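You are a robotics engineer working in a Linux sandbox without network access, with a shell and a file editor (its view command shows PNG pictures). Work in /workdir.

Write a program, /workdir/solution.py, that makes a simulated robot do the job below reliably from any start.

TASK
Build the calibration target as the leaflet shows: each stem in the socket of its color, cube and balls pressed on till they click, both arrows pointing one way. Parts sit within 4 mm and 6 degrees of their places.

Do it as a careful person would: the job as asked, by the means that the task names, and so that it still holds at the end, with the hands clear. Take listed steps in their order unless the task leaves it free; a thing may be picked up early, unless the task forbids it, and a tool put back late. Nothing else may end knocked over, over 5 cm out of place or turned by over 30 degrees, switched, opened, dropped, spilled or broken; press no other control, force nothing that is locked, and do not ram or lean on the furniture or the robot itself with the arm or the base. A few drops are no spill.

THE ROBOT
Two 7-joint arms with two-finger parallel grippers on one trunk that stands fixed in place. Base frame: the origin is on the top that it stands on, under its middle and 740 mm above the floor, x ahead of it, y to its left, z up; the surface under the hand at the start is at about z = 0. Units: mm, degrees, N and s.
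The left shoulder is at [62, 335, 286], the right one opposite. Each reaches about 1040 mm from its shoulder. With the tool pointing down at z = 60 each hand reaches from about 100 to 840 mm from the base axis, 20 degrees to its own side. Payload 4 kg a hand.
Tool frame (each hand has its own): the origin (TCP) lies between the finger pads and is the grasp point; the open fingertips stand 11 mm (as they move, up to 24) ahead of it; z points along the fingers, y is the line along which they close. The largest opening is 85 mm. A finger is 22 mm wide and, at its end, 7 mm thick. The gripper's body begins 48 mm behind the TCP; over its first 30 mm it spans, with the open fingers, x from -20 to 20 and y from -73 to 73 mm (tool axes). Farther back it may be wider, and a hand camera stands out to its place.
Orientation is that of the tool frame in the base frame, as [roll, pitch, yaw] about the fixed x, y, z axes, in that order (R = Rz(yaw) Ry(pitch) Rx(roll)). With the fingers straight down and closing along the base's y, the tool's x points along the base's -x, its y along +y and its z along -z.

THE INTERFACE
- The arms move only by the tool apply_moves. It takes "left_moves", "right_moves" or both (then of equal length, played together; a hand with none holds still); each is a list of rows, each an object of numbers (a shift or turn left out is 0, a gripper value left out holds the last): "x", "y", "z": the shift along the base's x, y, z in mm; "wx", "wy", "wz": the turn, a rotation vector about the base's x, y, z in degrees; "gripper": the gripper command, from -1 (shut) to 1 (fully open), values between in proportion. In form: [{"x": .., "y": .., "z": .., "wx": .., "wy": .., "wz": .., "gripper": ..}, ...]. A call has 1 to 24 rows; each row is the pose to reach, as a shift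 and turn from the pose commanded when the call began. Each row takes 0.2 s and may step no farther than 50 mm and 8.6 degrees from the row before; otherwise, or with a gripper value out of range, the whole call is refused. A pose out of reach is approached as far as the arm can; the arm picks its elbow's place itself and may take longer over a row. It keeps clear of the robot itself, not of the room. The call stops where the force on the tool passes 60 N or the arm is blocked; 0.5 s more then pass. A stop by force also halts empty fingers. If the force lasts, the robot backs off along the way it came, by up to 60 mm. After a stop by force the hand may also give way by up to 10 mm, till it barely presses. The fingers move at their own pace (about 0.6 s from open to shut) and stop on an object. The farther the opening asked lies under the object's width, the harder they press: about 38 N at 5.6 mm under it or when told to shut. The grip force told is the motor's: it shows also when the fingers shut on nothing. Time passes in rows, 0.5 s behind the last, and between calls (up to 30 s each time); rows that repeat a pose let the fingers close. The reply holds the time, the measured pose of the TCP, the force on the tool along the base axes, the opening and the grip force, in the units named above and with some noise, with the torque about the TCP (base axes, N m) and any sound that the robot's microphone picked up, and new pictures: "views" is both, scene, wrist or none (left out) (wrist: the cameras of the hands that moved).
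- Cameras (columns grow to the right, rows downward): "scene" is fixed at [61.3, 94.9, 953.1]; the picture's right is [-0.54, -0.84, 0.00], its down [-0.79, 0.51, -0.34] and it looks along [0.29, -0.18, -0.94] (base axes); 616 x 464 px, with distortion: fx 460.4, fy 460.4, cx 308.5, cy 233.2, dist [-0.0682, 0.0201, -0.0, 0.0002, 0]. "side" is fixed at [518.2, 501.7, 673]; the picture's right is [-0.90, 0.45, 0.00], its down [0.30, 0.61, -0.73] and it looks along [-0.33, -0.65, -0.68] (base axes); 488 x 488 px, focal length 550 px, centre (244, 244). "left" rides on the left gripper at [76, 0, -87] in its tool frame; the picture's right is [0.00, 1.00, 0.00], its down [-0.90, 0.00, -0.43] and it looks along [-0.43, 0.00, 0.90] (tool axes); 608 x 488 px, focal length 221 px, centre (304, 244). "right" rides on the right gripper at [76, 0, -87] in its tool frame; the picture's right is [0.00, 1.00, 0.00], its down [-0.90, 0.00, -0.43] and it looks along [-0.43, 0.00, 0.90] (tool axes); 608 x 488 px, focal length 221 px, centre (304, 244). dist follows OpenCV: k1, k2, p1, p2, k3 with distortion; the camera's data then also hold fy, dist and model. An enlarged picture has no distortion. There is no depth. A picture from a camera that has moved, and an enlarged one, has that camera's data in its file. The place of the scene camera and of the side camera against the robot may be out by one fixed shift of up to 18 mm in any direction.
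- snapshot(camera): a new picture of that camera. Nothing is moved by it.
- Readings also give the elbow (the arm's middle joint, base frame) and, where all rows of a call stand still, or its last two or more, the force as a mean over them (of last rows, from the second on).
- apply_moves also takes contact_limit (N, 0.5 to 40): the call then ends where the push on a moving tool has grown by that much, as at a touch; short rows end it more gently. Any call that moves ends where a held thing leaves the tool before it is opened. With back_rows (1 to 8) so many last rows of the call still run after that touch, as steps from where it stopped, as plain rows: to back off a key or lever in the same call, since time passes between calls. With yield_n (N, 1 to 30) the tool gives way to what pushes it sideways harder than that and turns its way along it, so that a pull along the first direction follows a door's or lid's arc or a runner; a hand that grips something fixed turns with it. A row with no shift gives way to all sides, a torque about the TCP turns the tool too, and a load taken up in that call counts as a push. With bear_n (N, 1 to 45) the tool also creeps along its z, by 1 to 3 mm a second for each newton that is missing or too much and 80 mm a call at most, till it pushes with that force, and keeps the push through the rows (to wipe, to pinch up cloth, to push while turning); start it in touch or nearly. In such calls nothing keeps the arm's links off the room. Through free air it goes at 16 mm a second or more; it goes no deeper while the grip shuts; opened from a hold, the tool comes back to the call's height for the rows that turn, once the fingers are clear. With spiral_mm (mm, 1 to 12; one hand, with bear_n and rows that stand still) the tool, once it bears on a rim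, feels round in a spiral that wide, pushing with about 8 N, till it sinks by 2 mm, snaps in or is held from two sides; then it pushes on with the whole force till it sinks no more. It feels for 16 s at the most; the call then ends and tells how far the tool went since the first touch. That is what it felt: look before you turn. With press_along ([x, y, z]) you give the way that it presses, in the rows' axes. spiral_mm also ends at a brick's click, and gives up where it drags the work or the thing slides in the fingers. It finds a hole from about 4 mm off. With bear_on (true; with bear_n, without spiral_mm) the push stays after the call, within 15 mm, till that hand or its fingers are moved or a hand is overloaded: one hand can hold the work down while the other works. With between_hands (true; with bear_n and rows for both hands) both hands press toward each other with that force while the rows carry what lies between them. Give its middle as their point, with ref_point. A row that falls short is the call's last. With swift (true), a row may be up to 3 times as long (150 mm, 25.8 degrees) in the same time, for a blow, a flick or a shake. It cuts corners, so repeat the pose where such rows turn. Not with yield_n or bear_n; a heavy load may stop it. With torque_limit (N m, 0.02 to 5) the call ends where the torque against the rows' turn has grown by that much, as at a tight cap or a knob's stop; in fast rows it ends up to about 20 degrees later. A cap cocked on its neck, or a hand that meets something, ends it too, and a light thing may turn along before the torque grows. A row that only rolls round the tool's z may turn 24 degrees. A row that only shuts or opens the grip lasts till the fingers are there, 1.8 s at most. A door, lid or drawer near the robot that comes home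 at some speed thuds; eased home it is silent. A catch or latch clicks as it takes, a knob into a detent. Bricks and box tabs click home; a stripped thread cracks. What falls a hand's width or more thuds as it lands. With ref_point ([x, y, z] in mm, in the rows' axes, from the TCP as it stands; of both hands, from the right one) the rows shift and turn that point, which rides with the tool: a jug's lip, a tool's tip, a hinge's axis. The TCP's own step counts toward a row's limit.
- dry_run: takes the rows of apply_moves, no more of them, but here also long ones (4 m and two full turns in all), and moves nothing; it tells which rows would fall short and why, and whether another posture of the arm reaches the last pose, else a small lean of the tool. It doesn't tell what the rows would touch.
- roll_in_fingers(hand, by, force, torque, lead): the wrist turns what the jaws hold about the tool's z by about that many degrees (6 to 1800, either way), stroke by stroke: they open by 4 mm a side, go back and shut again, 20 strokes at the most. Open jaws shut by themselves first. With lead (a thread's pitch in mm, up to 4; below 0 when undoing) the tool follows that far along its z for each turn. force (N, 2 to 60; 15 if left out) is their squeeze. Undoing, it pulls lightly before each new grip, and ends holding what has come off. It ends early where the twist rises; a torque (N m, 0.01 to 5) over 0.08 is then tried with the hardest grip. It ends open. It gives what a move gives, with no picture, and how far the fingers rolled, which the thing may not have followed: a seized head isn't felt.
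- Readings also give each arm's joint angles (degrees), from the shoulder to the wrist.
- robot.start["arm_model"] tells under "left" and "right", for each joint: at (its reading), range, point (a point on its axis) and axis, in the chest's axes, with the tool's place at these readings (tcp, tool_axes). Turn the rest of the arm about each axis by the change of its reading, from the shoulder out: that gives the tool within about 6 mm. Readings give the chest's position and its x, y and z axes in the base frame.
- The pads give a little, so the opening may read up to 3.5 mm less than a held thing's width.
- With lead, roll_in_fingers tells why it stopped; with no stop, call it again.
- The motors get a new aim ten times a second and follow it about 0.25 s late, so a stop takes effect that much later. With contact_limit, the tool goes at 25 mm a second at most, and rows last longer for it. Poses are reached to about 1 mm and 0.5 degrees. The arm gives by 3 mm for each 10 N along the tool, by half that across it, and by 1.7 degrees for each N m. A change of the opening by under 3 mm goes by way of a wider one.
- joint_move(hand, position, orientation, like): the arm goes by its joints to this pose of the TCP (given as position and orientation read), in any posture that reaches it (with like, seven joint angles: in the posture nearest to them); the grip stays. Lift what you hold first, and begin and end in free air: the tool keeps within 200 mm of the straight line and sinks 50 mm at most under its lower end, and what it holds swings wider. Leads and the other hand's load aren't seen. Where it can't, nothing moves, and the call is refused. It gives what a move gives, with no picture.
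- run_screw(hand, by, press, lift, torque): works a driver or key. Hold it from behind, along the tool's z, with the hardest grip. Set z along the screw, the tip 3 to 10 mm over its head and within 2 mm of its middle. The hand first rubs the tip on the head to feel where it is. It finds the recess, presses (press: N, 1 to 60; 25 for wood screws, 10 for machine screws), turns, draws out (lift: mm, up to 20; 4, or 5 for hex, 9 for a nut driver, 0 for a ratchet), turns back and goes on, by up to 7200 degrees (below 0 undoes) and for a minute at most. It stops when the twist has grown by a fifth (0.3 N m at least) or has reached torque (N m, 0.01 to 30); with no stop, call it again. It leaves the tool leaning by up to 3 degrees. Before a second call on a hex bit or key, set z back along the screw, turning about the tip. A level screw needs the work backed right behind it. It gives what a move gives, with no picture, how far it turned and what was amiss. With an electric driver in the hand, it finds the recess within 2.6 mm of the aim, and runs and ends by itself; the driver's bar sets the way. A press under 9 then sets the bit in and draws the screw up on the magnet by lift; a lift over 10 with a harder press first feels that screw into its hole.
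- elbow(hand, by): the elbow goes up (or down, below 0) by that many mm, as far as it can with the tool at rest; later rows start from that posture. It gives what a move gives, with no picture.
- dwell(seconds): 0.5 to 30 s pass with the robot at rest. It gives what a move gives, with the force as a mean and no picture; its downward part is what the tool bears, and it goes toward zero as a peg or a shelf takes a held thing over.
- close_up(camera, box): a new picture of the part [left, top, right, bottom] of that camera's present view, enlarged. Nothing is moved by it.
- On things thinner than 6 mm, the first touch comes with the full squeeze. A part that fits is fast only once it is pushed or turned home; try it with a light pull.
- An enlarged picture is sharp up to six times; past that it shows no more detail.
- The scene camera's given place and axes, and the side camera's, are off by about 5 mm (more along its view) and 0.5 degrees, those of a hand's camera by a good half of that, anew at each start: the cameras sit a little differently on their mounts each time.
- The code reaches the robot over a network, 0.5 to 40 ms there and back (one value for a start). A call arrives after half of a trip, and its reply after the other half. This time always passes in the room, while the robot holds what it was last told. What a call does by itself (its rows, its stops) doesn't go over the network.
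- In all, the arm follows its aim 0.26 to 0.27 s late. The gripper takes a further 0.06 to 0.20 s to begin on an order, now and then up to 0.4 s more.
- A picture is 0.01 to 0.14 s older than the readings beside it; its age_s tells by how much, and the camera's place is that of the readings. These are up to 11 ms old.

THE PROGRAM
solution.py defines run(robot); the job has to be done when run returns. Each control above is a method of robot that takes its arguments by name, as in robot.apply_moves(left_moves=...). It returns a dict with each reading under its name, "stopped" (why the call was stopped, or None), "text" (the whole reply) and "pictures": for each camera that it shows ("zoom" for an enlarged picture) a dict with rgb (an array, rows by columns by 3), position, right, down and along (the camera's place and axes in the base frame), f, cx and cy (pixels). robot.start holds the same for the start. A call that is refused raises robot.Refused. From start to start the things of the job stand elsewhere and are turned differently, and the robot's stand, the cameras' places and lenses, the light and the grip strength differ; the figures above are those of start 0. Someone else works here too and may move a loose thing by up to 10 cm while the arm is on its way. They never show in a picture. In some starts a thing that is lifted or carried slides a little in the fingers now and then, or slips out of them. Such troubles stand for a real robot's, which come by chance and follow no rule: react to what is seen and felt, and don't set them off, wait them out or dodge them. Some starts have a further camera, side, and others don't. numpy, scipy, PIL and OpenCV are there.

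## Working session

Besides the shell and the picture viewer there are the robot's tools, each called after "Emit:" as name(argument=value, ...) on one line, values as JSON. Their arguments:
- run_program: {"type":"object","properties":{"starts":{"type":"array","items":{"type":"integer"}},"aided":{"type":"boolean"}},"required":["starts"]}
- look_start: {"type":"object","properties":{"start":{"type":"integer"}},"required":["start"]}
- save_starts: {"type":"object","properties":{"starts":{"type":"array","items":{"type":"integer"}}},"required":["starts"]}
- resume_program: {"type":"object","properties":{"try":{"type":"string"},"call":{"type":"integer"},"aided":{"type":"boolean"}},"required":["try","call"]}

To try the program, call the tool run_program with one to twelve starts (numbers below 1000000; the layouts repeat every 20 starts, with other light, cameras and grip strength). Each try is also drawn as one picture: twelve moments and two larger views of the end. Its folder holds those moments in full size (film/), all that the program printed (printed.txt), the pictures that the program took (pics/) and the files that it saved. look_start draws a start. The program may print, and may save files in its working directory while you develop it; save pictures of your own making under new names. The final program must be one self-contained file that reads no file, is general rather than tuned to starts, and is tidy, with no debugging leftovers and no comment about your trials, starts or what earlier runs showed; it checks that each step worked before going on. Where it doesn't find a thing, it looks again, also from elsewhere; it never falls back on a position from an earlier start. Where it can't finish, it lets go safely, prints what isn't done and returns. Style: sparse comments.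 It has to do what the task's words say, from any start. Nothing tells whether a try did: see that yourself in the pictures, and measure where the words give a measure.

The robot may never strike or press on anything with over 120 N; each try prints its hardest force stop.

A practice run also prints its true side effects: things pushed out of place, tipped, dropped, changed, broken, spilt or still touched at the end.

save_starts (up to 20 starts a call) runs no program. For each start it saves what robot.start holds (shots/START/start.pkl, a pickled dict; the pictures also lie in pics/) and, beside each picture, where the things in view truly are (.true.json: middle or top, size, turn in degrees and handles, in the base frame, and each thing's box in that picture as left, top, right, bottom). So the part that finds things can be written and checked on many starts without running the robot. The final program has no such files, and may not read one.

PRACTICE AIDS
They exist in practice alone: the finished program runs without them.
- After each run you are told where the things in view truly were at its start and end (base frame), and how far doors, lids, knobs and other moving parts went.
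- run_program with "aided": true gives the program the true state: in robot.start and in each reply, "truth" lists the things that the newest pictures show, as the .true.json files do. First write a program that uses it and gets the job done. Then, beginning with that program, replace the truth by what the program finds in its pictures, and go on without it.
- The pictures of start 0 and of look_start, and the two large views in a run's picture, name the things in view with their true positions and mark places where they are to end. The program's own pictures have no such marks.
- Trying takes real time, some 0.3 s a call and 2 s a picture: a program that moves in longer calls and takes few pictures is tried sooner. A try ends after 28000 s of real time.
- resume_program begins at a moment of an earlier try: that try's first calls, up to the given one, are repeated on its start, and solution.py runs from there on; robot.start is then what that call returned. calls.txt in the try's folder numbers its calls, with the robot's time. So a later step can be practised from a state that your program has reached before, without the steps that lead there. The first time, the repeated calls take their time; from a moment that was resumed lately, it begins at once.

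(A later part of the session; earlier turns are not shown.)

```bash
cd /workdir/dev; cat src/20_arm.py src/30_parts.py
```

```text
# ---------------------------------------------------------------- the arms

CAMERA_AXES = Rotation.from_matrix([[0, -0.9028, -0.4301], [1, 0, 0], [0, -0.4301, 0.9028]]).as_matrix()
CAMERA_MOUNT = pose((76.3, 0, -86.7), CAMERA_AXES)
ROW_KEYS, MOST_ROWS = ("x", "y", "z", "wx", "wy", "wz"), 24
FULL_WIDTH, WRIST_LENGTH = 85.0, 309.5
PARK_POSTURE = [-8, 7, 0, 86, 0, 87, 99]
TIPS, FINGERS = 12, 18


def block(*ranges):
    return list(product(*(np.linspace(low, high, math.ceil((high - low) / 14) + 1) for low, high in ranges)))


# Palm, camera, the two boxes on the wrist and the wrist itself.
HAND_BODY = np.vstack([block((-20, 20), (-60, 60), (-78, -48)), block((63, 97), (-17, 17), (-116, -82)),
                       block((-55, -36), (-18, 18), (-120, -80)), block((40, 75), (-45, 45), (-160, -140)),
                       *(ring(z * Z, 38.0 if z > -150 else 45.0, 0, 18)[:, :3] for z in range(-98, -300, -15))])


@lru_cache
def hand_points(width):
    """Points on a hand with that opening, in the tool frame; the first TIPS lie on its fingertips."""
    inner, tip = width / 2, math.sqrt(57 ** 2 - ((width - 12) / 2) ** 2) - 32.7
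    fingers = [(11, inner, tip), (11, inner + 7, tip), (11, inner + 14, 5)]
    knuckles = np.array([fingers[-1], (18, inner + 30, -20), (18, inner / 2 + 48, -45), (20, 70, -68)])
    links = np.vstack([knuckles[1:], (knuckles[1:] + knuckles[:-1]) / 2])
    points = [(a * x, b * y, z) for edges, count in ((fingers, 3), (links, 5))
              for x, y, z in edges for a in np.linspace(1, -1, count) for b in (1, -1)]
    return np.vstack([points, HAND_BODY])


def twist_between(start, end):
    """The turn about the vertical that brings start nearest to end."""
    _, _, z, w = Rotation.from_matrix(end[:3, :3] @ start[:3, :3].T).as_quat()
    return wrap(2 * math.degrees(math.atan2(z, w)))


def blend(start, end, share, twist):
    rest = difference(start, turn(z=-twist) @ end)[3:]
    axes = (turn(z=share * twist) @ turn(*share * rest) @ start)[:3, :3]
    return pose(start[:3, 3] + share * (end[:3, 3] - start[:3, 3]), axes)


def glide(start, end, speed, twist):
    """Row poses that ease in and out; speed is in mm per row."""
    angle = abs(twist) + gap(start, turn(z=-twist) @ end)[1]
    length = max(gap(start, end)[0] / speed, angle / 8.3)
    steps = [0.5, 0.4, 0.12] if length > 0.3 else [1.0]
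    while sum(steps) < length:
        steps.insert(1, 1.0)
    return [blend(start, end, share, twist) for share in np.cumsum(steps) / sum(steps)]


def raised(frame, z):
    return shift(z=max(0.0, z - frame[2, 3])) @ frame


class Arm:
    def __init__(self, robot, name, readings, over_table):
        self.robot, self.name, self.readings = robot, name, readings
        self.side = 1 if name == "left" else -1
        chest = pose(readings["chest position"], np.array(readings["chest axes"]).T)
        self.shoulder = apply(chest, robot.start["arm_model"][name]["point"][1])
        self.park = over_table(hand_pose((420, 380 * self.side, 380), -90 * self.side))
        self.mount, self.balance = CAMERA_MOUNT, 1.0
        self.aim = self.pose
        self.sounds = []

    @property
    def pose(self):
        axes = Rotation.from_euler("xyz", self.readings[f"{self.name}_orientation"], degrees=True).as_matrix()
        return pose(self.readings[f"{self.name}_position"], axes)

    @property
    def width(self):
        return float(self.readings[f"{self.name}_width"])

    @property
    def force(self):
        return np.array(self.readings[f"{self.name}_wrist_force"], float)

    def to_wrist(self, tool):
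        return apply(tool, -WRIST_LENGTH * Z) - self.shoulder

    def wind(self, tool):
        """Roughly the angle of the last joint."""
        return wrap(heading(tool[:3, 0]) - heading(self.to_wrist(tool)))

    def twist(self, start, end):
        """The turn about the vertical that keeps the last joint off its ends."""
        shortest = twist_between(start, end)
        swing = wrap(heading(self.to_wrist(end)) - heading(self.to_wrist(start)))
        if abs(shortest) < 15 and abs(swing) < 15:
            return shortest
        return shortest + 360 * round((self.wind(end) - self.wind(start) + swing - shortest) / 360)

    def sweep(self, start, end):
        """Close-set poses on the way from start to end."""
        twist = self.twist(start, end)
        distance, angle = gap(start, end)
        shares = np.linspace(0, 1, int(distance / 20 + max(abs(twist), angle) / 15) + 2)
        return [blend(start, end, share, twist) for share in shares]

    def strain(self, tool):
        """A cost that grows as the hand leans and as the arm nears its limits."""
        reach, wind, tilt = np.linalg.norm(self.to_wrist(tool)), abs(self.wind(tool)), 180 - lean(tool)
        if not 248 < reach < 728 or wind > 160 or tilt > 62:
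            return math.inf
        return (max(0, 290 - reach, reach - 620) / 4) ** 2 + (max(0, wind - 60) / 6) ** 2 + tilt * (8 + tilt / 5)

    def take(self, reply):
        self.readings.update(reply)
        for line in reply["text"].lower().splitlines():
            if line.startswith("heard"):
                self.sounds += re.findall("snap|click|pop", line)

    @property
    def popped(self):
        return self.sounds[-1:] == ["pop"]

    def rows(self, poses, width=None):
        grip = {} if width is None else {"gripper": float(np.clip(2 * width / FULL_WIDTH - 1, -1, 1))}
        rows, spin = [], np.zeros(3)
        for frame in poses:
            step = difference(self.aim, frame)
            # A turn past half a round must go on the same way.
            step[3:] = spin = min(step[3:], step[3:] - 360 * unit(step[3:]), key=lambda way: np.linalg.norm(way - spin))
            rows.append(dict(zip(ROW_KEYS, step.tolist()), **grip))
        return {f"{self.name}_moves": rows}

    def play(self, poses, width=None, **options):
        """One call; gives why it was stopped, if it was."""
        self.take(self.robot.apply_moves(**self.rows(poses, width), **options))
        distance, angle = gap(poses[-1], self.pose)
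        self.aim = poses[-1] if distance < 1.8 and angle < 1.0 and not self.readings["stopped"] else self.pose
        return self.readings["stopped"]

    def move(self, target, speed=45.0, width=None, **options):
        for _ in range(5):
            poses = glide(self.aim, target, speed, self.twist(self.aim, target))
            poses = poses if len(poses) <= MOST_ROWS else poses[:16]
            if self.play(poses, width, **options):
                raise Trouble(f"the {self.name} arm was stopped: {self.readings['stopped']}")
            if np.linalg.norm(self.force) > 15:
                self.play([pose(np.clip(0.4 * self.force, -20, 20)) @ self.pose] * 2)
                raise Trouble(f"the {self.name} hand has met something")
            distance, angle = gap(target, self.pose)
            if distance < 2.5 and angle < 1.5:
                return
            if "out of reach" in self.readings["text"] and max(gap(poses[-1], self.pose)) > 4:
                break
        raise Trouble(f"the {self.name} arm falls short")

    def settle(self, target):
        """Takes out what is left of the error across the way down."""
        for _ in range(3):
            error = difference(self.pose, target)[:3]
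            if np.hypot(*error[:2]) > 0.5:
                self.play([pose(0.6 * error) @ self.aim] * 2)

    def push(self, depth, force):
        """Slowly down until the push has grown by that force."""
        drops = np.linspace(0, depth, min(MOST_ROWS, int(depth / 1.5) + 1) + 1)[1:]
        return self.play([shift(z=-drop) @ self.aim for drop in drops], contact_limit=force)

    def can_follow(self, waypoints):
        sweeps = [self.sweep(*leg) for leg in zip([self.aim, *waypoints], waypoints)]
        stride = sum(map(len, sweeps)) // (MOST_ROWS - len(sweeps)) + 1
        poses = [frame for sweep in sweeps for frame in sweep[:0:-stride][::-1]]
        try:
            return "fall short" not in self.robot.dry_run(**self.rows(poses))["text"]
        except self.robot.Refused:
            return False

    def swing_to_park(self):
        """Goes by the joints, which also brings the arm into its usual posture."""
        with suppress(Trouble):
            self.move(raised(self.aim, self.park[2, 3]))
        angles = Rotation.from_matrix(self.park[:3, :3]).as_euler("xyz", degrees=True)
        with suppress(self.robot.Refused):
            self.take(self.robot.joint_move(hand=self.name, position=self.park[:3, 3].tolist(),
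                                            orientation=angles.tolist(), like=PARK_POSTURE))
            self.aim = self.pose

    @property
    def parked(self):
        return gap(self.pose, self.park)[0] < 10

    @property
    def wound_up(self):
        return max(np.abs(self.readings[f"{self.name}_joint angles"][:5:2])) > (50 if self.parked else 115)

    def near_park(self, points):
        """Whether any of the points is where this hand waits."""
        offsets = points - self.park[:3, 3]
        return ((np.hypot(*offsets[:, :2].T) < 130) & (offsets[:, 2] > -55)).any()

    def grip(self, width):
        self.play([self.aim] * 2, width)

    def look(self, point=None, radius=0.0):
        """A picture of the hand's camera, enlarged around the point if one is given."""
        if point is None:
            picture = self.robot.snapshot(camera=self.name)["pictures"][self.name]
        else:
            wide = View(self.robot.start["pictures"][self.name], self.pose @ self.mount)
            half = np.maximum(1.15 * radius * wide.scale(point), wide.size / 12)
            middle = wide.project(point)
            box = np.r_[np.clip(middle - half, 0, wide.size - 40), np.clip(middle + half, 40, wide.size)]
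            picture = self.robot.close_up(camera=self.name, box=box.round().astype(int).tolist())["pictures"]["zoom"]
        tool = pose(self.pose[:3, 3], View.given_frame(picture)[:3, :3] @ CAMERA_AXES.T)
        return View(picture, tool @ self.mount, self.balance)


# ---------------------------------------------------------------- the parts

PITCHES = (0, 12, -12, 22, -22, 33, -33, 45, -45)
STEEP_PITCHES = (57, -57)


class Part:
    """A part is gripped at the height hold, which then lies depth ahead of the TCP; it sinks in by stroke."""

    spins, rolls = range(0, 360, 15), (0,)
    clicks = stands = True
    least_support = 0.5

    def __init__(self, name, seat):
        self.name, self.seat = name, seat
        self.pose = self.home = self.arm = self.held = self.gripped = None
        self.failed_grasps, self.surroundings = [], np.zeros((0, 4))
        self.doubtful = self.done = False
        self.tries = 0

    @property
    def opening(self):
        return self.span + 10 if self.doubtful else self.width + 23

    @property
    def give(self):
        """How far closing fingers may shift and turn it."""
        return np.minimum(self.slack, 0.6) if lean(self.pose) < UPRIGHT else (0.6, 0.6, 0.2, 0.3, 0.3, 1.0)

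    def take(self, arm, frame, home):
        self.arm, self.held, self.gripped, self.home = arm, inverse(arm.pose) @ frame, arm.width, home
        self.surroundings, self.tries = self.surroundings[:0], 0

    def middle(self, frame):
        return apply(frame, self.height / 2 * Z)

    def spine(self):
        return np.linspace(0, self.height, int(self.height / 14) + 2)[:, None] * Z

    def columns(self):
        points = apply(self.pose, self.spine())
        tops = points[:, 2] + self.radius * (lean(self.pose) > 30)
        return np.c_[points[:, :2], np.full(len(points), self.radius), tops]

    def hull(self):
        """Points on the part's outside."""
        return np.vstack([self.spine() + self.radius * side for side in (X, Y, -X, -Y)])

    def headings(self, frame, _loosely):
        return range(0, 360, 15) if lean(frame) < UPRIGHT else heading(frame[:3, 2]) + np.array([0, 180])

    def holds(self, _loosely):
        """Heights on the part, each with a sidestep of the pads and a depth."""
        return [(self.hold, 0, self.depth)]

    def grasps(self, frame, loosely=False):
        """Hand poses round the part in that pose; a loose grasp need only serve to move it."""
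        tips = np.vstack([hand_points(width)[:TIPS] for width in (self.width, self.opening)])
        leans = product(PITCHES + STEEP_PITCHES, self.rolls) if loosely else product(PITCHES, [0])
        for (hold, sidestep, depth), yaw, (pitch, roll) in product(
                self.holds(loosely), self.headings(frame, loosely), leans):
            point = apply(frame, hold * Z)
            floor = frame[2, 3] + 2.5 if lean(frame) < UPRIGHT else max(point[2] - self.width / 2, 0) + 1.5
            tool = hand_pose(point, yaw, pitch) @ turn(x=roll) @ shift(x=sidestep, z=-depth)
            yield shift(z=max(0, floor - apply(tool, tips)[:, 2].min())) @ tool

    def lying(self, point, yaw):
        return slanted((*point, self.width / 2), yaw, 90) @ shift(z=-self.hold)

    def find_fallen(self, overviews):
        return find_pale_things(overviews, self.hold, self.radius)

    def attitudes(self, place):
        return [place]

    def resting(self, view, guess):
        """The upright pose near the guess that fits the picture best, and its support."""
        return search([view], self.shown, self.attitudes(guess), self.slack, 6, 2, self.hold * Z)

    def shown(self, eye):
        return self.outline(eye)

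    def recognise(self, views, spot, seat):
        """The pose near the spot, in any attitude, that fits the pictures best, and its support."""
        guesses, fits = self.guesses(views, spot, seat), []
        for guess in (likeliest(views, self.outline, guesses, 0.6, 12) if guesses else []) + [seat]:
            outline = self.shown if lean(guess) < UPRIGHT else self.outline
            frame, support = locate(views, outline, guess, (2, 2, 2, 4, 4, 4), 2.0, pose(apply(guess, self.hold * Z)))
            fits.append((support, frame, outline))
        _, frame, outline = max(fits, key=lambda found: found[0])
        return frame, np.median([locate([view], outline, frame, (0.4, 0.4, 0.4, 1, 1, 1), 1.0)[1] for view in views])

    def close_up(self, arm, frame):
        return arm.look(apply(frame, 0.6 * self.height * Z), max(self.view_radius, 0.45 * self.height))


class Cube(Part):
    width = span = height = CUBE_SIDE
    radius, hold, depth, stroke = 26.0, 20.0, 12.0, PEG_TOP - POST_TOP
    spins, seat_view = (0,), 95
    slack, play, view_radius = (3, 3, 0, 0, 0, 5), (0.5, 0.5, 3, 1, 1, 2), 40
    outline = staticmethod(cube_outline)
    find = staticmethod(find_cubes)

    def __init__(self):
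        super().__init__("cube", shift(z=POST_TOP))

    def headings(self, frame, _loosely):
        axis = min(frame[:3, :3].T, key=lambda direction: abs(direction[2]))
        return heading(axis) + np.arange(0, 360, 90)

    def attitudes(self, place):
        return [place @ turn(z=yaw) for yaw in range(0, 360, 90)]

    def resting(self, view, guess):
        frame, support = super().resting(view, guess)
        return frame, min(support, share_on_edges(view, lambda eye: CUBE_ARROW, frame @ shift(z=CUBE_SIDE + 0.3)))

    def guesses(self, views, spot, _seat):
        """Poses it may have near the spot: first its upper face is found."""
        heights = [spot[2] + self.hold] + [floor + CUBE_SIDE for floor in FLOORS[:2]]
        level = [flat(spot, yaw, z) for z in heights for yaw in range(0, 90, 10)]
        leaning = [slanted((*spot[:2], CUBE_SIDE + 5), yaw, 25) for yaw in range(0, 360, 10)]
        faces = [search(views, lambda eye: pattern, guesses, (3, 3, 5, 10, 10, 5), 20, 4)[0]
                 for pattern, guesses in product((CODE_SQUARE, CUBE_BOTTOM), (level, leaning))]
        return [face @ shift(z=-self.hold) @ pose(axes=axes) @ shift(z=-self.hold)
                for face, axes in product(faces, Rotation.create_group("O").as_matrix())]


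class Stem(Part):
    width = span = 2 * STEM_RADIUS
    radius, depth, stroke = STEM_RADIUS, 4.5, FOOT_LENGTH
    clicks, stands, seat_view, rolls = False, False, 50, (0, 15, -15)
    slack, play, view_radius = (3, 3, 0, 0.5, 0.5, 0), (0.5, 0.5, 2, 0.4, 0.4, 0), 35

    def __init__(self, colour):
        super().__init__(f"{colour} stem", shift(*SOCKETS[colour], SOCKET_TOP - FOOT_LENGTH))
        self.colour, self.height = colour, STEM_LENGTH[colour]
        self.hold = self.height - 22.5

    def outline(self, eye):
        return stem_outline(self.height, eye)

    def shown(self, eye):
        return stem_outline(self.height, eye, FOOT_LENGTH + 1)

    def find(self, overviews):
        return find_stems(overviews, self.colour)

    def find_fallen(self, overviews):
        return find_fallen_stems(overviews, self.colour)

    def holds(self, loosely):
        heights = np.arange(self.height - 14, 3, -9) if loosely else [self.hold]
        return [(hold, 0, self.depth) for hold in heights]

    def guesses(self, views, spot, seat):
        """Poses it may have near the spot, along the line of points that all views show in its colour."""
        steps = np.arange(-100, 100, 2.0)
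        points = np.stack(np.meshgrid(spot[0] + steps, spot[1] + steps, np.arange(-8, 140, 2.0)), -1)
        points = points.reshape(len(steps) ** 2, -1, 3)
        votes = np.min([view.sample(view.project(points), coloured(view, self.colour)) for view in views], 0)
        in_socket = (np.linalg.norm(points[..., :2] - seat[:2, 3], axis=-1) < 18) & (points[..., 2] < SOCKET_TOP + 12)
        points = points[(votes > 0.5) & ~in_socket]
        if len(points) < 20:
            return []
        pairs = np.random.default_rng(0).choice(points, (200, 2))
        lines = [np.linalg.norm(np.cross(points - a, unit(b - a + 1e-6)), axis=1) for a, b in pairs]
        body = points[max(lines, key=lambda off: (off < 4).sum()) < 13]
        middle = body.mean(0)
        axis = np.linalg.svd(body - middle, full_matrices=False)[2][0]
        rough = [slanted(middle, heading(axis) + yaw, slant_of(axis) + slant)
                 for yaw, slant in product((0, -6, 6), (0, -8, 8, -16, 16))]
        rough += [slanted((*middle[:2], floor + STEM_RADIUS), heading(axis), 90) for floor in FLOORS]
        half = (self.height - FOOT_LENGTH - PIN_LENGTH) / 2 - 3
        frame, _ = search(views, lambda eye: flanks(eye, STEM_RADIUS, -half, half, 24), rough, (3, 3, 5, 5, 5, 5), 2, 2)
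        middle, axis = frame[:3, 3], frame[:3, 2]
        return [slanted(middle, heading(way), slant_of(way)) @ shift(z=along - self.height / 2)
                for way in (axis, -axis) for along in np.arange(-45, 45.1, 1.5)]


class Ball(Part):
    width = 2 * BALL_RADIUS
    span = height = BALL_MIDDLE + BALL_RADIUS
    radius, hold, depth, stroke = BALL_RADIUS, BALL_MIDDLE, 9.0, PIN_LENGTH
    slack, play, view_radius = (3, 3, 0, 0, 0, 0), (0.7, 0.7, 3, 1, 1, 0), 28
    seat_view, lying_slant, least_support = 32, 78.5, 0.55
    outline = staticmethod(ball_outline)
    find = staticmethod(find_balls)

    def __init__(self, stem):
        super().__init__(f"ball on the {stem.name}", stem.seat @ shift(z=stem.height - PIN_LENGTH))
        self.stem = stem

    def holds(self, loosely):
        if loosely:
            return list(product([self.height / 2], (0, 4, -4), (self.depth, 16)))
        return super().holds(loosely)

    def headings(self, frame, loosely):
        return range(0, 360, 15) if loosely else super().headings(frame, loosely)

    def lying(self, point, yaw):
        """One that stands on its head is only tipped so far that it topples."""
        slant = max(self.lying_slant, lean(self.pose) - 45)
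        return slanted((*point, BALL_RADIUS), yaw, slant) @ shift(z=-BALL_MIDDLE)

    def guesses(self, views, spot, _seat):
        """Poses it may have near the spot: first its sphere is found."""
        heights = [spot[2] + 3] + [floor + rise for floor in FLOORS for rise in (BALL_RADIUS, BALL_MIDDLE)]
        steps = np.arange(-30, 30.1, 1.5)
        middle = find_sphere(views, np.array(list(product(spot[0] + steps, spot[1] + steps, heights))))
        middle, _ = locate(views, partial(sphere_outline, middle=0 * Z), pose(middle), (1, 1, 3, 0, 0, 0), 1.5)
        standing = min(abs(middle[2, 3] - BALL_MIDDLE - floor) for floor in FLOORS) < 2
        attitudes = [(0, 0)] * int(standing) + list(product(range(0, 360, 10), (45, self.lying_slant, 110, 145)))
        frames = [slanted(middle[:3, 3], yaw, slant) for yaw, slant in attitudes]
        frames += [shift(x, y) @ slanted((*middle[:2, 3], floor + BALL_RADIUS), 0, 180)
                   for floor, x, y in product(FLOORS, *[np.arange(-6, 6.1, 1.5)] * 2)]
        return [frame @ shift(z=-BALL_MIDDLE) for frame in frames]


def overlaps(points, columns):
    """For each point and column: how far the point lies inside the column's side and under its top."""
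    low, high = points[:, :2].min(0) - 50, points[:, :2].max(0) + 50
    reach = np.linalg.norm(np.clip(columns[:, :2], low, high) - columns[:, :2], axis=1)
    near = columns[reach < columns[:, 2]]
    side = near[:, 2] - np.hypot(points[:, :1] - near[:, 0], points[:, 1:2] - near[:, 1])
    return side, near[:, 3] - points[:, 2:]


def intrusion(points, columns):
    """How deep each of a hand's points lies in the columns; all but the fingertips keep off the table too."""
    depth = np.minimum(*overlaps(points, columns)).max(1, initial=-99)
    depth[TIPS:] = np.maximum(depth[TIPS:], 5 - points[TIPS:, 2])
    return depth


def crowding(depth):
    return (np.clip(np.sort(depth)[-8:] + 12, 0, 40) ** 2).sum() / 4


def headroom(points, columns, margin=18.0):
    """How far the points have to rise to clear the columns."""
    side, under = overlaps(points, columns)
    return max(under[side > -margin].max(initial=-99), -points[:, 2].min())
```

```bash
cd /workdir/dev; sed -n 1,380p src/40_job.py
```

```text
# ---------------------------------------------------------------- the job

VANTAGES = [(390, 170, 0), (300, 70, -20), (420, 330, 50), (350, 20, -70), (260, 60, 50), (480, 170, 0)]
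FEELERS = [(0, 0), (0, 0), (1.2, 0), (-1.2, 0), (0, 1.2), (0, -1.2)]
SPARE_PLACES = list(product(range(170, 520, 60), range(-360, 361, 60)))
ELBOW_ROOM, FARTHEST_MOVE = 250.0, 150.0
ATTEMPTS = 30


def spun(frame, spins):
    return [frame @ turn(z=spin) for spin in spins]


def alike(arm, grasp, others):
    """Whether any of the other pairs of arm and grasp is about the same."""
    return any(arm is other and gap(grasp, frame)[0] < 25 and gap(grasp, frame)[1] < 20 for other, frame in others)


def same_spot(grasp, other):
    """Whether the fingertips come down on about the same places."""
    return abs(grasp[:3, 1] @ other[:3, 1]) > 0.98 and np.linalg.norm(apply(grasp, 15 * Z) - apply(other, 15 * Z)) < 7


class Job:
    def __init__(self, robot):
        self.robot = robot
        readings = dict(robot.start)
        self.table = table_depth([Overview(View(readings["pictures"][name])) for name in ("scene", "left", "right")])
        self.arms = [Arm(robot, name, readings, self.over_table) for name in ("left", "right")]
        self.stems = [Stem(colour) for colour in STEM_LENGTH]
        self.parts = [Cube(), *self.stems, *map(Ball, reversed(self.stems))]
        self.spare_places = [point for point in SPARE_PLACES
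                             if all(math.dist(point, arm.shoulder[:2]) > ELBOW_ROOM for arm in self.arms)]
        self.base = self.scene_frame = None
        self.clutter = self.body = np.zeros((0, 4))
        self.vantages = cycle(VANTAGES)
        self.mistaken = []
        self.once_bare = None
        self.survey_due, self.fallen = True, False

    # Getting about

    def other(self, arm):
        return self.arms[arm is self.arms[0]]

    def over_table(self, tool):
        """Draws a pose toward the trunk until the hand is clear of any wall at the table's edge."""
        for share in np.arange(1, 0.7, -0.02):
            point = share * tool[:2, 3]
            if look_up(self.table, point) > 105:
                break
        return pose((*point, tool[2, 3]), tool[:3, :3])

    def clear_of_walls(self, points):
        return (look_up(self.table, points[points[:, 0] > 150]) > 0).all()

    def base_columns(self):
        """The disc, the peg and the sockets."""
        x, y = self.base[:2, 3]
        sockets = [(*apply(self.base, (*at, 0))[:2], SOCKET_RADIUS, SOCKET_TOP) for at in SOCKETS.values()]
        return np.array([(x, y, DISC_RADIUS, DISC_TOP), (x, y, 10, PEG_TOP), *sockets])

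    def things(self, but=None):
        columns = [part.columns() for part in self.parts if part is not but and part.pose is not None and not part.arm]
        return np.vstack([np.zeros((0, 4)) if self.base is None else self.base_columns(), *columns])

    def obstacles(self):
        return np.vstack([self.clutter, self.things()])

    def loads(self, arm):
        return [part for part in self.parts if part.arm is arm]

    def extent(self, arm):
        """Points on the hand and on what it holds, in the tool frame."""
        loads = [apply(part.held, part.hull()) for part in self.loads(arm)]
        return np.vstack([hand_points(min(arm.width, FULL_WIDTH)), *loads])

    def safe_height(self, arm, points, start, end):
        columns = self.obstacles()
        return max(tool[2, 3] + headroom(apply(tool, points), columns, 25.0) + 22 for tool in arm.sweep(start, end))

    def detours(self, arm, start, end):
        """Places to go by, for turning the hand away from the robot's body."""
        leave, enter = ([shift(x=250 - frame[0, 3]) @ frame] * int(frame[0, 3] < 230) for frame in (start, end))
        hub = [self.over_table(hand_pose((400, 120 * arm.side, 0), -30 * arm.side))]
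        yield []
        yield from filter(None, (enter, leave, leave and enter and leave + enter, hub, leave + hub + enter))

    def route(self, arm, target, above=0.0, before=(), points=None):
        """Waypoints over everything to above the target, from where the arm can go down to it."""
        start = before[-1] if before else arm.aim
        points = self.extent(arm) if points is None else points
        for detour in self.detours(arm, start, target):
            way = [start]
            for stop in detour + [shift(z=above) @ target]:
                height = self.safe_height(arm, points, way[-1], stop)
                way += [raised(way[-1], height)] * int(height > way[-1][2, 3] + 1) + [raised(stop, height)]
            indoors = all(self.clear_of_walls(apply(stop, points)) for stop in detour + [target])
            apart = not any(self.other(arm).near_park(apply(tool, points))
                            for leg in zip(way[1:], way[2:] or way[1:]) for tool in arm.sweep(*leg))
            if indoors and apart and arm.can_follow([*before, *way[1:], target]):
                return way[1:]
        return None

    def follow(self, arm, way, width=None):
        for frame in way:
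            if max(gap(arm.aim, frame)) > 1.5:
                arm.move(frame, width=width)

    def travel(self, arm, target):
        self.make_room(arm)
        way = self.route(arm, target)
        if way is None:
            raise Trouble(f"the {arm.name} arm finds no way")
        self.follow(arm, way + [target])

    def park(self, arm):
        if not arm.parked:
            with suppress(Trouble):
                self.follow(arm, self.route(arm, arm.park) or [])
        if not arm.parked or arm.wound_up:
            arm.swing_to_park()

    def make_room(self, arm=None):
        """Parks every arm but that one."""
        for other in self.arms * 2:
            if other is not arm and not other.parked:
                self.park(other)

    def lower(self, arm, target):
        """Straight down; near anything the arm goes slowly and stops at a touch."""
        room = headroom(apply(target, self.extent(arm)), self.obstacles()) + 6
        if arm.aim[2, 3] > target[2, 3] + room + 10:
            arm.move(shift(z=max(room, 0)) @ target, 30.0)
        else:
            self.follow(arm, [raised(target, arm.aim[2, 3])])
        if room > 0:
            arm.move(target, 5.0, contact_limit=7)

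    # Finding things

    def survey(self, wanted=None):
        """Looks over the table, from other places each time."""
        self.make_room()
        overviews = [Overview(View(self.robot.snapshot(camera="scene")["pictures"]["scene"], self.scene_frame))]
        x, y, yaw = next(self.vantages)
        for arm in self.arms:
            with suppress(Trouble):
                self.travel(arm, self.over_table(hand_pose((x, y * arm.side, 370), yaw * arm.side)))
                overviews.append(Overview(arm.look()))
                arm.balance = overviews[-1].view.balance
        if self.scene_frame is None:
            self.scene_frame = line_up(*overviews)
        self.place_base(overviews)
        built = np.vstack([self.base_columns()[1:]] + [part.columns() for part in self.parts if part.done])
        for overview in overviews:
            overview.discount(self.base, built)
        self.assign(overviews, wanted)
        self.map_clutter(overviews)
        self.survey_due = False

    def place_base(self, overviews):
        """Keeps the base's place unless another fits the pictures better."""
        def support(frame):
            return sum(locate([overview.view], self.base_outline, frame, (5, 5, 5, 0, 0, 3), 4.0)[1]
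                       for overview in overviews)

        base = find_base(overviews)
        if base is not None and (self.base is None or support(base) > support(self.base) + 0.2):
            self.set_base(base)
        if self.base is None:
            raise Trouble("the base is not seen")

    def assign(self, overviews, wanted):
        """Gives each loose part a place; the wanted one is also sought as if it had fallen."""
        loose = [part for part in self.parts if not part.done and not part.arm]
        former, taken = [part.pose for part in loose], []
        for part, place in zip(loose, former):
            found = [(frame, False) for frame in part.find(overviews)]
            found += [(frame, True) for frame in part.find_fallen(overviews)] if part is wanted else []
            found = [(frame, doubtful) for frame, doubtful in found if look_up(self.table, part.middle(frame)) > 60
                     and all(gap(frame, other)[0] > 20 for other in taken)]
            part.pose, part.doubtful = min(found, default=(None, False), key=lambda entry: (
                self.unlikeliness(part.middle(entry[0])), place is not None and gap(entry[0], place)[0] > 25))
            taken += [part.pose] if part.pose is not None else []
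        if not self.fallen:
            self.once_bare = np.maximum(bare_table(overviews), overviews[0].ground)
            for frame in taken:
                self.once_bare[np.linalg.norm(GRID - frame[:2, 3], axis=-1) < 22] = 1
            self.once_bare = round_mean(self.once_bare, 0, 10)

    def unlikeliness(self, spot):
        """What was there before anything fell is hardly a fallen part."""
        misses = sum(np.hypot(*(spot - other)[:2]) < 25 for other in self.mistaken)
        return misses + 1.5 * (self.fallen and look_up(self.once_bare, spot) < 0.85)

    def map_clutter(self, overviews):
        columns = clutter(overviews, GRID[::6, ::6], 10.0, range(5, TALLEST, 15))
        known = [(part.pose, 42) for part in self.parts if part.pose is not None and not (part.arm or part.doubtful)]
        for frame, radius in known + [(self.base, DISC_RADIUS + 15)]:
            near = np.linalg.norm(columns[:, :2] - frame[:2, 3], axis=1) < radius
            columns[near, 3] = np.minimum(columns[near, 3], HOLDER_TOP if 3 < frame[2, 3] < 10 else 0)
        # The arms keep clear of the robot's own body by themselves.
        trunk = np.array([(-30, 0)] + [arm.shoulder[:2] for arm in self.arms])
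        own = distances(columns, trunk) < 105
        self.body = columns[own & (columns[:, 3] > CUBE_SIDE)] + (0, 0, 8, 0)
        columns[own, 3] = np.minimum(columns[own, 3], CUBE_SIDE)
        self.clutter = columns[columns[:, 3] > 0]

    def give_up_place(self, part, why):
        self.mistaken.append(part.middle(part.pose))
        part.pose = None
        raise Trouble(why)

    def set_base(self, base):
        for part in self.parts:
            if part.done:
                part.pose = base @ inverse(self.base) @ part.pose
        self.base = base

    def base_outline(self, eye):
        return base_outline(eye, [stem.colour for stem in self.stems if not stem.done])

    def calibrate(self, arm):
        """Finds how the hand's camera sits, from three looks at the base."""
        views = []
        bearing = heading(self.base[:3, 3] - arm.shoulder)
        for wind, back, height in ((85, 60, 190), (0, 0, 135), (-85, 30, 150)):
            self.travel(arm, hand_pose(self.base[:3, 3] + height * Z, bearing + wind * arm.side) @ shift(x=-back))
            if not views:
                self.check_base(arm, 5.0)
            views.append(arm.look(self.base[:3, 3] + 20 * Z, 105))

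        def place(values, view):
            return view.frame @ inverse(view.frame @ nudge(values[:6])) @ self.base @ flat(values[6:8], values[8])

        def misses(values):
            return np.ravel([view.project(apply(place(values, view), corners)) - view.project(apply(frame, corners))
                             for view, frame in zip(views, seen)])

        corners = np.c_[list(SOCKETS.values()), [SOCKET_TOP] * 4]
        seen = [search([view], self.base_outline, [self.base], (5, 5, 5, 0, 0, 3), 18, 3)[0] for view in views]
        spread = np.array([5, 5, 5, 0.6, 0.6, 0.6, 10, 10, 5])
        values, support = fit(views, self.base_outline, place, spread, 2.0, solve(misses, 0 * spread, spread, 1e3, 1))
        if support < 0.7:
            raise Trouble("the base is not seen clearly")
        arm.mount = arm.mount @ nudge(values[:6])
        self.set_base(self.base @ flat(values[6:8], values[8]))

    def check_base(self, arm, reach=3.0):
        """Updates the base from where the hand is; gives whether it has stayed in its place."""
        view, spread = arm.look(), (5, 5, 0, 0, 0, 3)
        base, support = locate([view], self.base_outline, self.base, spread, reach)
        guess = find_base([Overview(view)]) if support < 0.6 else None
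        if guess is not None and gap(guess, self.base)[0] < FARTHEST_MOVE:
            base, support = max((base, support), locate([view], self.base_outline, guess, spread, 5.0),
                                key=lambda found: found[1])
        if support > 0.3:
            stayed = max(gap(base, self.base)) < 5
            self.set_base(base)
            return stayed
        self.survey_due = True
        if lean(arm.pose) < 155:  # a leaning hand hides the base
            return True
        raise Trouble("the base is not where it was")

    def inspect(self, arm, part):
        """Finds an upright part again from close by."""
        view, expected = arm.look(), part.pose
        overview = Overview(view)
        overview.discount(self.base, self.base_columns()[1:])
        found = sorted(part.find([overview]), key=lambda frame: gap(frame, expected)[0])
        for guess in sorted(found[:3] + [expected], key=lambda frame: gap(frame, expected)[0] > 25):
            frame, support = part.resting(view, guess)
            if support > 0.45 and gap(frame, expected)[0] < FARTHEST_MOVE:
                frame, support = part.resting(part.close_up(arm, frame), frame)
            if support > 0.72 and gap(frame, expected)[0] < 25:
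                part.pose = frame
                return
            if support > 0.72 and gap(frame, expected)[0] < FARTHEST_MOVE:
                self.give_up_place(part, "it is not where it was")
        part.doubtful = True
        raise Trouble("it is not seen standing where it was expected")

    def examine(self, part):
        """Finds how a part lies, from looks all round it."""
        spot, views, overviews = part.middle(part.pose), [], []
        arms = sorted(self.arms, key=lambda arm: np.linalg.norm(spot - arm.shoulder))
        for arm, wind in product(arms, (-115, 0, 115, 60, -60)):
            away = (spot - arm.shoulder) * (1, 1, 0)
            above = spot + unit(away) * max(0, ELBOW_ROOM - np.linalg.norm(away)) + 120 * Z
            above[0] = max(above[0], 150)
            tool = self.over_table(hand_pose(above, heading(above - arm.shoulder) + wind, 10) @ shift(x=30))
            with suppress(Trouble):
                self.travel(arm, raised(tool, self.safe_height(arm, hand_points(FULL_WIDTH), tool, tool)))
                if arm.width < FULL_WIDTH - 5:
                    arm.grip(FULL_WIDTH)
                views.append(arm.look(spot, 0.5 * part.height + 35))
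                overviews.append(Overview(arm.look()))
            if len(views) == 3:
                break
        frame, support = part.recognise(views, spot, self.base @ part.seat) if views else (None, 0)
        if support < part.least_support:
            self.give_up_place(part, "it is not where it was expected")
        part.pose = frame
        self.map_surroundings(part, overviews)

    def map_surroundings(self, part, overviews):
        """Replaces the rough clutter next to a part by a fine map of where the fingers cannot go."""
        own = part.columns()
        rough = distances(self.clutter, own) < part.radius + 16
        self.clutter = self.clutter[~rough | (self.clutter[:, 3] > own[:, 3].max() + 50)]
        steps = np.arange(-100, 100, 3.0)
        grid = np.stack(np.meshgrid(steps, steps), -1) + part.middle(part.pose)[:2]
        columns = clutter(overviews, grid, 3.0, (6, 13, 20))
        away = distances(columns, own) - part.radius
        on_table = apply(part.pose, part.hull())[:, 2].min() < 8
        outside = distances(columns, self.base[None, :2, 3]) > DISC_RADIUS + 5
        part.surroundings = columns[(away > 4) & (away < 40) & outside & on_table]

    # Choosing how to hold a part

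    def cost(self, arm, tool, part, things, strict):
        """With strict, the hand must be well clear of everything."""
        strain = arm.strain(tool)
        if strain == math.inf:
            return strain
        points = apply(tool, hand_points(part.opening))
        if self.other(arm).near_park(points + 100 * Z):
            return math.inf
        known, vague = intrusion(points, things), intrusion(points, self.clutter)
        clash = max(4 * known[:TIPS].max(), known[TIPS:].max() + 6, 0) + 6 * (known[TIPS:].max() > 0)
        clash += min(np.maximum(intrusion(points[:FINGERS], part.surroundings), 0).sum() / 3, 4)
        if strict and (clash > 0 or vague.max() > 0):
            return math.inf
        nearest = np.max([known, vague, intrusion(points, self.body)], 0)
        return strain + 400 * clash + 15 * (vague > 0).sum() + crowding(nearest)

    def placings(self, arm, part, held, goal, strict=False):
        """The hand's poses with the part in any of the goal's poses and their costs, the best first."""
        things, tips, costs = self.things(part), hand_points(part.width)[:TIPS], []
        for frame in goal:
            tool = frame @ inverse(held)
            camera_low = max(0.0, -tool[2, 0]) * (frame[2, 3] > DISC_TOP)
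            if apply(tool, tips)[:, 2].min() > -1.5:
                costs.append((self.cost(arm, tool, part, things, strict) + abs(arm.twist(arm.aim, tool)) / 5
                              + 400 * camera_low ** 2, tool))
        return sorted((entry for entry in costs if entry[0] < math.inf), key=itemgetter(0))

    def graspings(self, part, frames, loosely, strict):
        """Cost, arm, grasp and frame for taking the part from any of the frames, the best first."""
        things, found = self.things(part), []
        for arm, frame in product(self.arms, frames):
            for grasp in part.grasps(frame, loosely):
                cost = self.cost(arm, grasp, part, things, strict)
                if cost < math.inf:
                    cost += max(abs(arm.twist(arm.aim, grasp)), gap(arm.aim, grasp)[1]) / 3 + 60 * arm.parked
                    cost += gap(frame, part.pose)[0] + 2000 * alike(arm, grasp, part.failed_grasps)
                    cost += 500 * sum(same_spot(grasp, other) for _, other in part.failed_grasps)
                    found.append((cost, arm, grasp, frame))
        return sorted(found, key=itemgetter(0))

    def options(self, part, frames, goal, strict):
        """Yields arm, grasp, frame and placings for bringing the part to the goal, the cheapest in all first."""
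        loosely, known, waiting = lean(goal[0]) > UPRIGHT, {}, []
        for index, (cost, arm, grasp, frame) in enumerate(self.graspings(part, frames, loosely, strict)):
            while waiting and waiting[0][0] <= cost:
                yield heappop(waiting)[2:]
            held = inverse(grasp) @ frame
            key = arm, *np.round(held.ravel() if loosely or len(goal) == 1 else held[:3, 2], 1)
            if key not in known:
                known[key] = self.placings(arm, part, held, goal, strict)
            if known[key]:
                heappush(waiting, (cost + known[key][0][0], index, arm, grasp, frame, known[key]))
        yield from (option[2:] for option in sorted(waiting))

    def free_poses(self, part, frames):
        """Those of the part's poses that are well clear of everything and of where it is, the nearest first."""
        columns = np.vstack([self.clutter, self.things()])
        free = [frame for frame in frames if headroom(apply(shift(z=4) @ frame, part.spine()), columns, 50.0) < 0]
```

```bash
cd /workdir/dev; sed -n 381,730p src/40_job.py
```

```text
        return sorted(free, key=lambda frame: gap(frame, part.pose)[0])

    def stopovers(self, part, goal):
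        """Free places to lay a part, turned so that it can be brought to the goal from there."""
        frames = [part.lying(point, yaw) for point in self.spare_places for yaw in range(0, 360, 45)]
        frames = self.free_poses(part, frames)
        best = {}
        for frame in [option[2] for option in islice(self.options(part, frames, goal, True), 100)] or frames:
            best.setdefault(round(heading(frame[:3, 2])) % 360, frame)
        return [turned for frame in best.values() for turned in spun(frame, range(0, 360, 90))]

    def seats(self, part):
        return spun(self.base @ part.seat, part.spins)

    def goals(self, part):
        """Where a part may go next, and whether the hand must be well clear for that.

        A fallen cube or ball is first stood on the table; if need be, a fallen part is laid elsewhere before that.
        """
        goals = [self.seats(part)]
        if lean(part.pose) > UPRIGHT:
            if part.stands:
                places = self.free_poses(part, [flat(point) for point in self.spare_places])
                goals = [spun(frame, Part.spins) for frame in places[:6:2]] + goals
            yield from product(goals, [True])
            yield self.stopovers(part, goals[0]), False
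        yield goals[0], False

    def plan(self, part):
        """The arm, the grasp, the way to it and where the part then goes."""
        for goal, strict in self.goals(part):
            blocked = []
            for arm, grasp, _, placings in self.options(part, [part.pose], goal, strict) if goal else []:
                if not alike(arm, grasp, blocked + part.failed_grasps * strict):
                    self.make_room(arm)
                    way, held = self.route(arm, grasp, 65.0), inverse(grasp) @ part.pose
                    loaded = np.vstack([hand_points(part.width), apply(held, part.hull())])
                    for _, tool in placings[:6:2] if way else []:
                        if self.route(arm, tool, part.stroke + 30, way + [grasp], loaded):
                            return arm, grasp, way, min(goal, key=lambda frame: gap(frame, tool @ held)[1])
                    blocked.append((arm, grasp))
        self.give_up_place(part, "it is out of reach")

    # Taking and fitting a part

    def approach(self, part):
        """Brings an open hand round the part, once a look from above it has confirmed the plan."""
        watched = []
        for _ in range(5):
            arm, grasp, way, goal = self.plan(part)
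            confirmed = alike(arm, grasp, watched[-1:])
            try:
                if not confirmed:
                    self.follow(arm, way, part.opening)
                    if abs(arm.width - part.opening) > 4:
                        arm.grip(part.opening)
                if confirmed or part.doubtful or len(watched) > 2 and arm is watched[-1][0]:
                    self.lower(arm, grasp)
                    arm.settle(grasp)
                    return arm, goal
                room = headroom(apply(grasp, self.extent(arm)), self.obstacles(), 25.0)
                self.follow(arm, [shift(z=max(65.0, room + 22)) @ grasp])
            except Trouble:
                part.failed_grasps.append((arm, grasp))
                raise
            self.inspect(arm, part)
            watched.append((arm, grasp))
        raise Trouble("no grasp suits it")

    def fetch(self, part):
        """Grips the part and lifts it; one that lies awkwardly is only moved to a better place."""
        for arm in self.arms:
            if arm.wound_up:
                self.park(arm)
        arm, goal = self.approach(part)
        aside = gap(goal, self.base @ part.seat)[0] > 5
        arm.grip(0)
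        least, most = (-7.5, 9) if lean(goal) > UPRIGHT else (-4, 2.5)
        if not least < arm.width - part.width < most:
            part.failed_grasps.append((arm, arm.pose))
            raise Trouble(f"the fingers closed to {arm.width:.0f} mm")
        if aside:
            part.take(arm, part.pose, goal)
            arm.move(shift(z=25) @ arm.aim, 10.0)
            self.put_down(part)
            part.doubtful = lean(goal) > UPRIGHT
            return
        frame, support = locate([part.close_up(arm, part.pose)], part.shown, part.pose, part.give, 1.5,
                                pose(apply(part.pose, part.hold * Z)))
        if support < 0.3:
            part.failed_grasps.append((arm, arm.pose))
            raise Trouble("it does not lie right between the fingers")
        part.take(arm, frame, frame)
        if self.on_seat(part):
            return
        arm.move(shift(z=25) @ arm.aim, 10.0)
        self.check_hold(part)
        expected = arm.pose @ part.held
        support = self.measure_held(part, part.close_up(arm, shift(z=-8) @ expected))
        if support < 0.3 or gap(expected, arm.pose @ part.held)[0] > 7:
            self.put_down(part)
            raise Trouble("it slid in the fingers")

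    def on_seat(self, part):
        frame = part.arm.pose @ part.held
        distance, angle = gap(frame, self.base @ part.seat)
        return distance < 5 and (lean(frame) if len(part.spins) > 1 else angle) < 5

    def bring(self, part):
        """Carries the part over its seat; gives the hand's pose with the part seated."""
        arm = part.arm
        for _ in range(3):
            placings = self.placings(arm, part, part.held, self.seats(part))
            ways = ((self.route(arm, tool, part.stroke + 30), tool) for _, tool in placings)
            way, tool = next((option for option in ways if option[0]), (None, None))
            if way is None:
                self.give_up_hold(part, "its seat is out of reach")
            self.follow(arm, way)
            self.check_hold(part)
            if self.check_base(arm):
                return self.seated_pose(part, self.base @ part.seat, tool)
        raise Trouble("the base does not stay in one place")

    @staticmethod
    def seated_pose(part, seat, near):
        tool = seat @ inverse(part.held)
        spin = twist_between(tool, near) if len(part.spins) > 1 else 0
        return seat @ turn(z=spin) @ inverse(part.held)

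    def measure_held(self, part, view, touched=False):
        """A part may have slid down in the fingers; after a touch its height is known instead."""
        tool = part.arm.pose
        guess = tool @ part.held
        pads = pose(apply(guess, part.hold * Z)) @ turn(z=heading(tool[:3, 1]) - 90)
        spread = (1.0, 0.4, 0.3, 0.3, 0.5, 0.4) if touched else (0.2, 0.4, 0.8, 0.3, 0.5, 0.4)
        slides = np.arange(-6, 6.1, 1.5)[:, None] * X if touched else np.arange(-27, 6.1, 1.5)[:, None] * Z
        guesses = [pads @ pose(slide) @ turn(y=pitch) @ inverse(pads) @ guess
                   for pitch, slide in product(np.arange(-15, 15.1, 1.5), slides)]
        fits = [locate([view], part.outline, frame, spread, 1.5, pads)
                for frame in [guess] + likeliest([view], part.outline, guesses, 0.8, 4)]
        frame, support = max(fits, key=lambda found: found[1] + 0.08 * (found is fits[0]))
        part.held = inverse(tool) @ frame
        return support

    def align(self, part, tool, touched=False):
        """Sees the part and its seat in one picture."""
        arm, seat = part.arm, self.base @ part.seat
        self.lower(arm, shift(z=part.stroke + (10 if touched else 24)) @ tool)
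        top = apply(arm.pose @ part.held, part.height * Z)
        view = arm.look((apply(seat, part.stroke * Z) + top) / 2, max(part.seat_view, 0.4 * part.height))
        self.measure_held(part, view, touched)
        if isinstance(part, Ball):
            stem, here = part.stem, arm.aim
            frame, support = locate([view], stem.shown, self.base @ stem.seat, (1, 1, 0, 0.6, 0.6, 0), 2.5)
            if support > 0.25:
                seat = pose(apply(frame, (stem.height - PIN_LENGTH) * Z))
            elif not touched:
                self.confirm(arm, stem)
                self.travel(arm, here)
        else:
            seat = locate([view], self.base_outline, self.base, (1, 1, 0, 0, 0, 0.3))[0] @ part.seat
        return self.seated_pose(part, seat, tool)

    def press(self, part, tool):
        """Gives whether the part went home. It is pushed hard only once it is well inside."""
        arm = part.arm
        arm.sounds.clear()
        for force, depth in ((9, part.stroke + 10), (20, 14), (35, 22)):
            touched = arm.push(depth, force)
            left = arm.pose[2, 3] - tool[2, 3]
            if arm.sounds and not arm.popped or not part.clicks and left < 2.5:
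                return True
            if not touched or left > part.stroke - 4.5:
                return False
        return left < 1.5

    def mount(self, part):
        arm = part.arm
        part.tries += 1
        if part.tries % 4 == 0:
            self.give_up_hold(part, "it cannot be fitted with this hold")
        if self.on_seat(part) and self.press(part, self.seated_pose(part, self.base @ part.seat, arm.pose)):
            return
        tool = self.align(part, self.bring(part))
        self.check_hold(part)
        for feeler in FEELERS:
            above = pose((*apply(turn(z=heading(tool[:3, 1]) - 90), (*feeler, 0))[:2], part.stroke + 3.5)) @ tool
            arm.move(above, 5.0, contact_limit=7)
            arm.settle(above)
            if self.press(part, tool):
                return
            self.check_hold(part)
            short = arm.pose[2, 3] - tool[2, 3] - part.stroke + 0.5
            if short > -4:
                part.held = inverse(tool) @ shift(z=-short) @ tool @ part.held
            tool = self.align(part, shift(z=max(short, 0)) @ tool, True)
        self.give_up_hold(part, "it does not go in")

    def check_hold(self, part):
        arm, seat = part.arm, self.base @ part.seat
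        if arm.width < 3:
            part.doubtful = math.hypot(*difference(arm.pose @ part.held, seat)[:2]) < 10
            part.arm, part.pose, self.fallen = None, seat if part.doubtful else None, True
            raise Trouble("it slipped out of the fingers")
        if arm.width < part.gripped - 1.5:
            part.held, part.gripped = inverse(arm.pose) @ shift(z=-22) @ arm.pose @ part.held, 0
            self.put_down(part)
            raise Trouble("it slid to the fingertips")

    def release(self, part):
        arm = part.arm
        part.pose = arm.pose @ part.held
        arm.grip(part.opening)
        part.arm = None
        arm.move(shift(z=60) @ arm.pose, 20.0)

    def put_down(self, part):
        """Sets a held part down at its home."""
        arm, tool = part.arm, part.home @ inverse(part.held)
        if np.hypot(*difference(arm.pose, tool)[:2]) > 4:
            above = shift(z=part.stroke + 4) @ tool
            self.travel(arm, shift(z=25) @ above)
            self.check_hold(part)
            self.lower(arm, above)
            arm.settle(above)
        arm.push(arm.pose[2, 3] - tool[2, 3] + 25, 5)
        self.release(part)
        part.pose = part.home

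    def give_up_hold(self, part, why):
        part.failed_grasps.append((part.arm, part.home @ inverse(part.held)))
        self.let_go(part)
        raise Trouble(why)

    def seated(self, arm, part):
        """Whether the part is seen on its seat; in doubt the hand looks from other sides."""
        bearing = heading(self.base[:3, 3] - arm.shoulder)
        for wind in (None, 0, 80, -80):
            with suppress(Trouble):
                if wind is not None:
                    top = apply(self.base @ part.seat, part.height * Z)
                    self.travel(arm, hand_pose((*top[:2], 215), bearing + wind) @ shift(x=-30))
                    self.check_base(arm)
                seat = self.base @ part.seat
                frame, support = locate([part.close_up(arm, seat)], part.shown, seat, part.play, 2.5)
                if support > 0.55 and max(gap(seat, frame)) < 3.5:
                    return True
        return False

    def confirm(self, arm, part):
        part.done = not arm.popped and self.seated(arm, part)
        part.pose, part.doubtful = self.base @ part.seat, not part.done
        if not part.done:
            raise Trouble(f"the {part.name} is not seen home on its seat")

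    def recover(self, part):
        """Frees the hands after a step has failed."""
        for arm in self.arms:
            if not arm.parked:
                arm.grip(0 if self.loads(arm) else part.opening)
                with suppress(Trouble):
                    for load in self.loads(arm):
                        self.check_hold(load)
                with suppress(Trouble):
                    arm.move(raised(arm.aim, self.safe_height(arm, self.extent(arm), arm.aim, arm.aim)), 20.0)

    def let_go(self, part):
        """Frees the hand of a part that cannot be fitted now."""
        with suppress(Trouble):
            self.put_down(part)
        if part.arm:
            with suppress(Trouble):
                part.arm.push(part.arm.pose[2, 3], 5)
                self.release(part)

    def empty_hands(self, but=None):
        for part in self.parts:
            if part.arm and part is not but:
                self.let_go(part)

    def fit_part(self, part):
        self.empty_hands(part)
        if part.pose is None or self.survey_due:
            self.survey(part)
        if part.pose is None:
            raise Trouble("it is not seen")
        if not part.arm:
            if part.doubtful:
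                self.examine(part)
            self.fetch(part)
        if part.arm:
            arm = part.arm
            self.mount(part)
            self.release(part)
            self.confirm(arm, part)
            print(f"{part.name}: in place")
            self.mistaken.clear()
            if not self.missing():
                self.review(arm)

    def review(self, arm):
        """Checks that cube and balls, and so the stems, are still in place."""
        for part in self.parts[::-1]:
            if part.clicks:
                self.confirm(arm, part)

    def missing(self):
        return [part for part in self.parts if not part.done]

    def prepare(self):
        for arm in self.arms:
            arm.swing_to_park()
        waiting = list(self.arms)
        for _ in range(ATTEMPTS):
            try:
                self.survey()
                while waiting:
                    self.calibrate(waiting[-1])
                    waiting.pop()
                return True
            except (Trouble, self.robot.Refused) as trouble:
                print(trouble)
        return False

    def build(self):
        attempts = Counter()
        while self.missing() and max(attempts.values(), default=0) < ATTEMPTS:
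            part = self.missing()[0]
            attempts[part] += 1
            try:
                self.fit_part(part)
            except (Trouble, self.robot.Refused) as trouble:
                print(f"{part.name}: {trouble}")
                self.recover(part)

    def run(self):
        if self.prepare():
            self.build()
        self.empty_hands()
        self.make_room()
        names = ", ".join(part.name for part in self.missing())
        print(f"Not done: {names}" if names else "The target is built.")


def run(robot):
    Job(robot).run()
```

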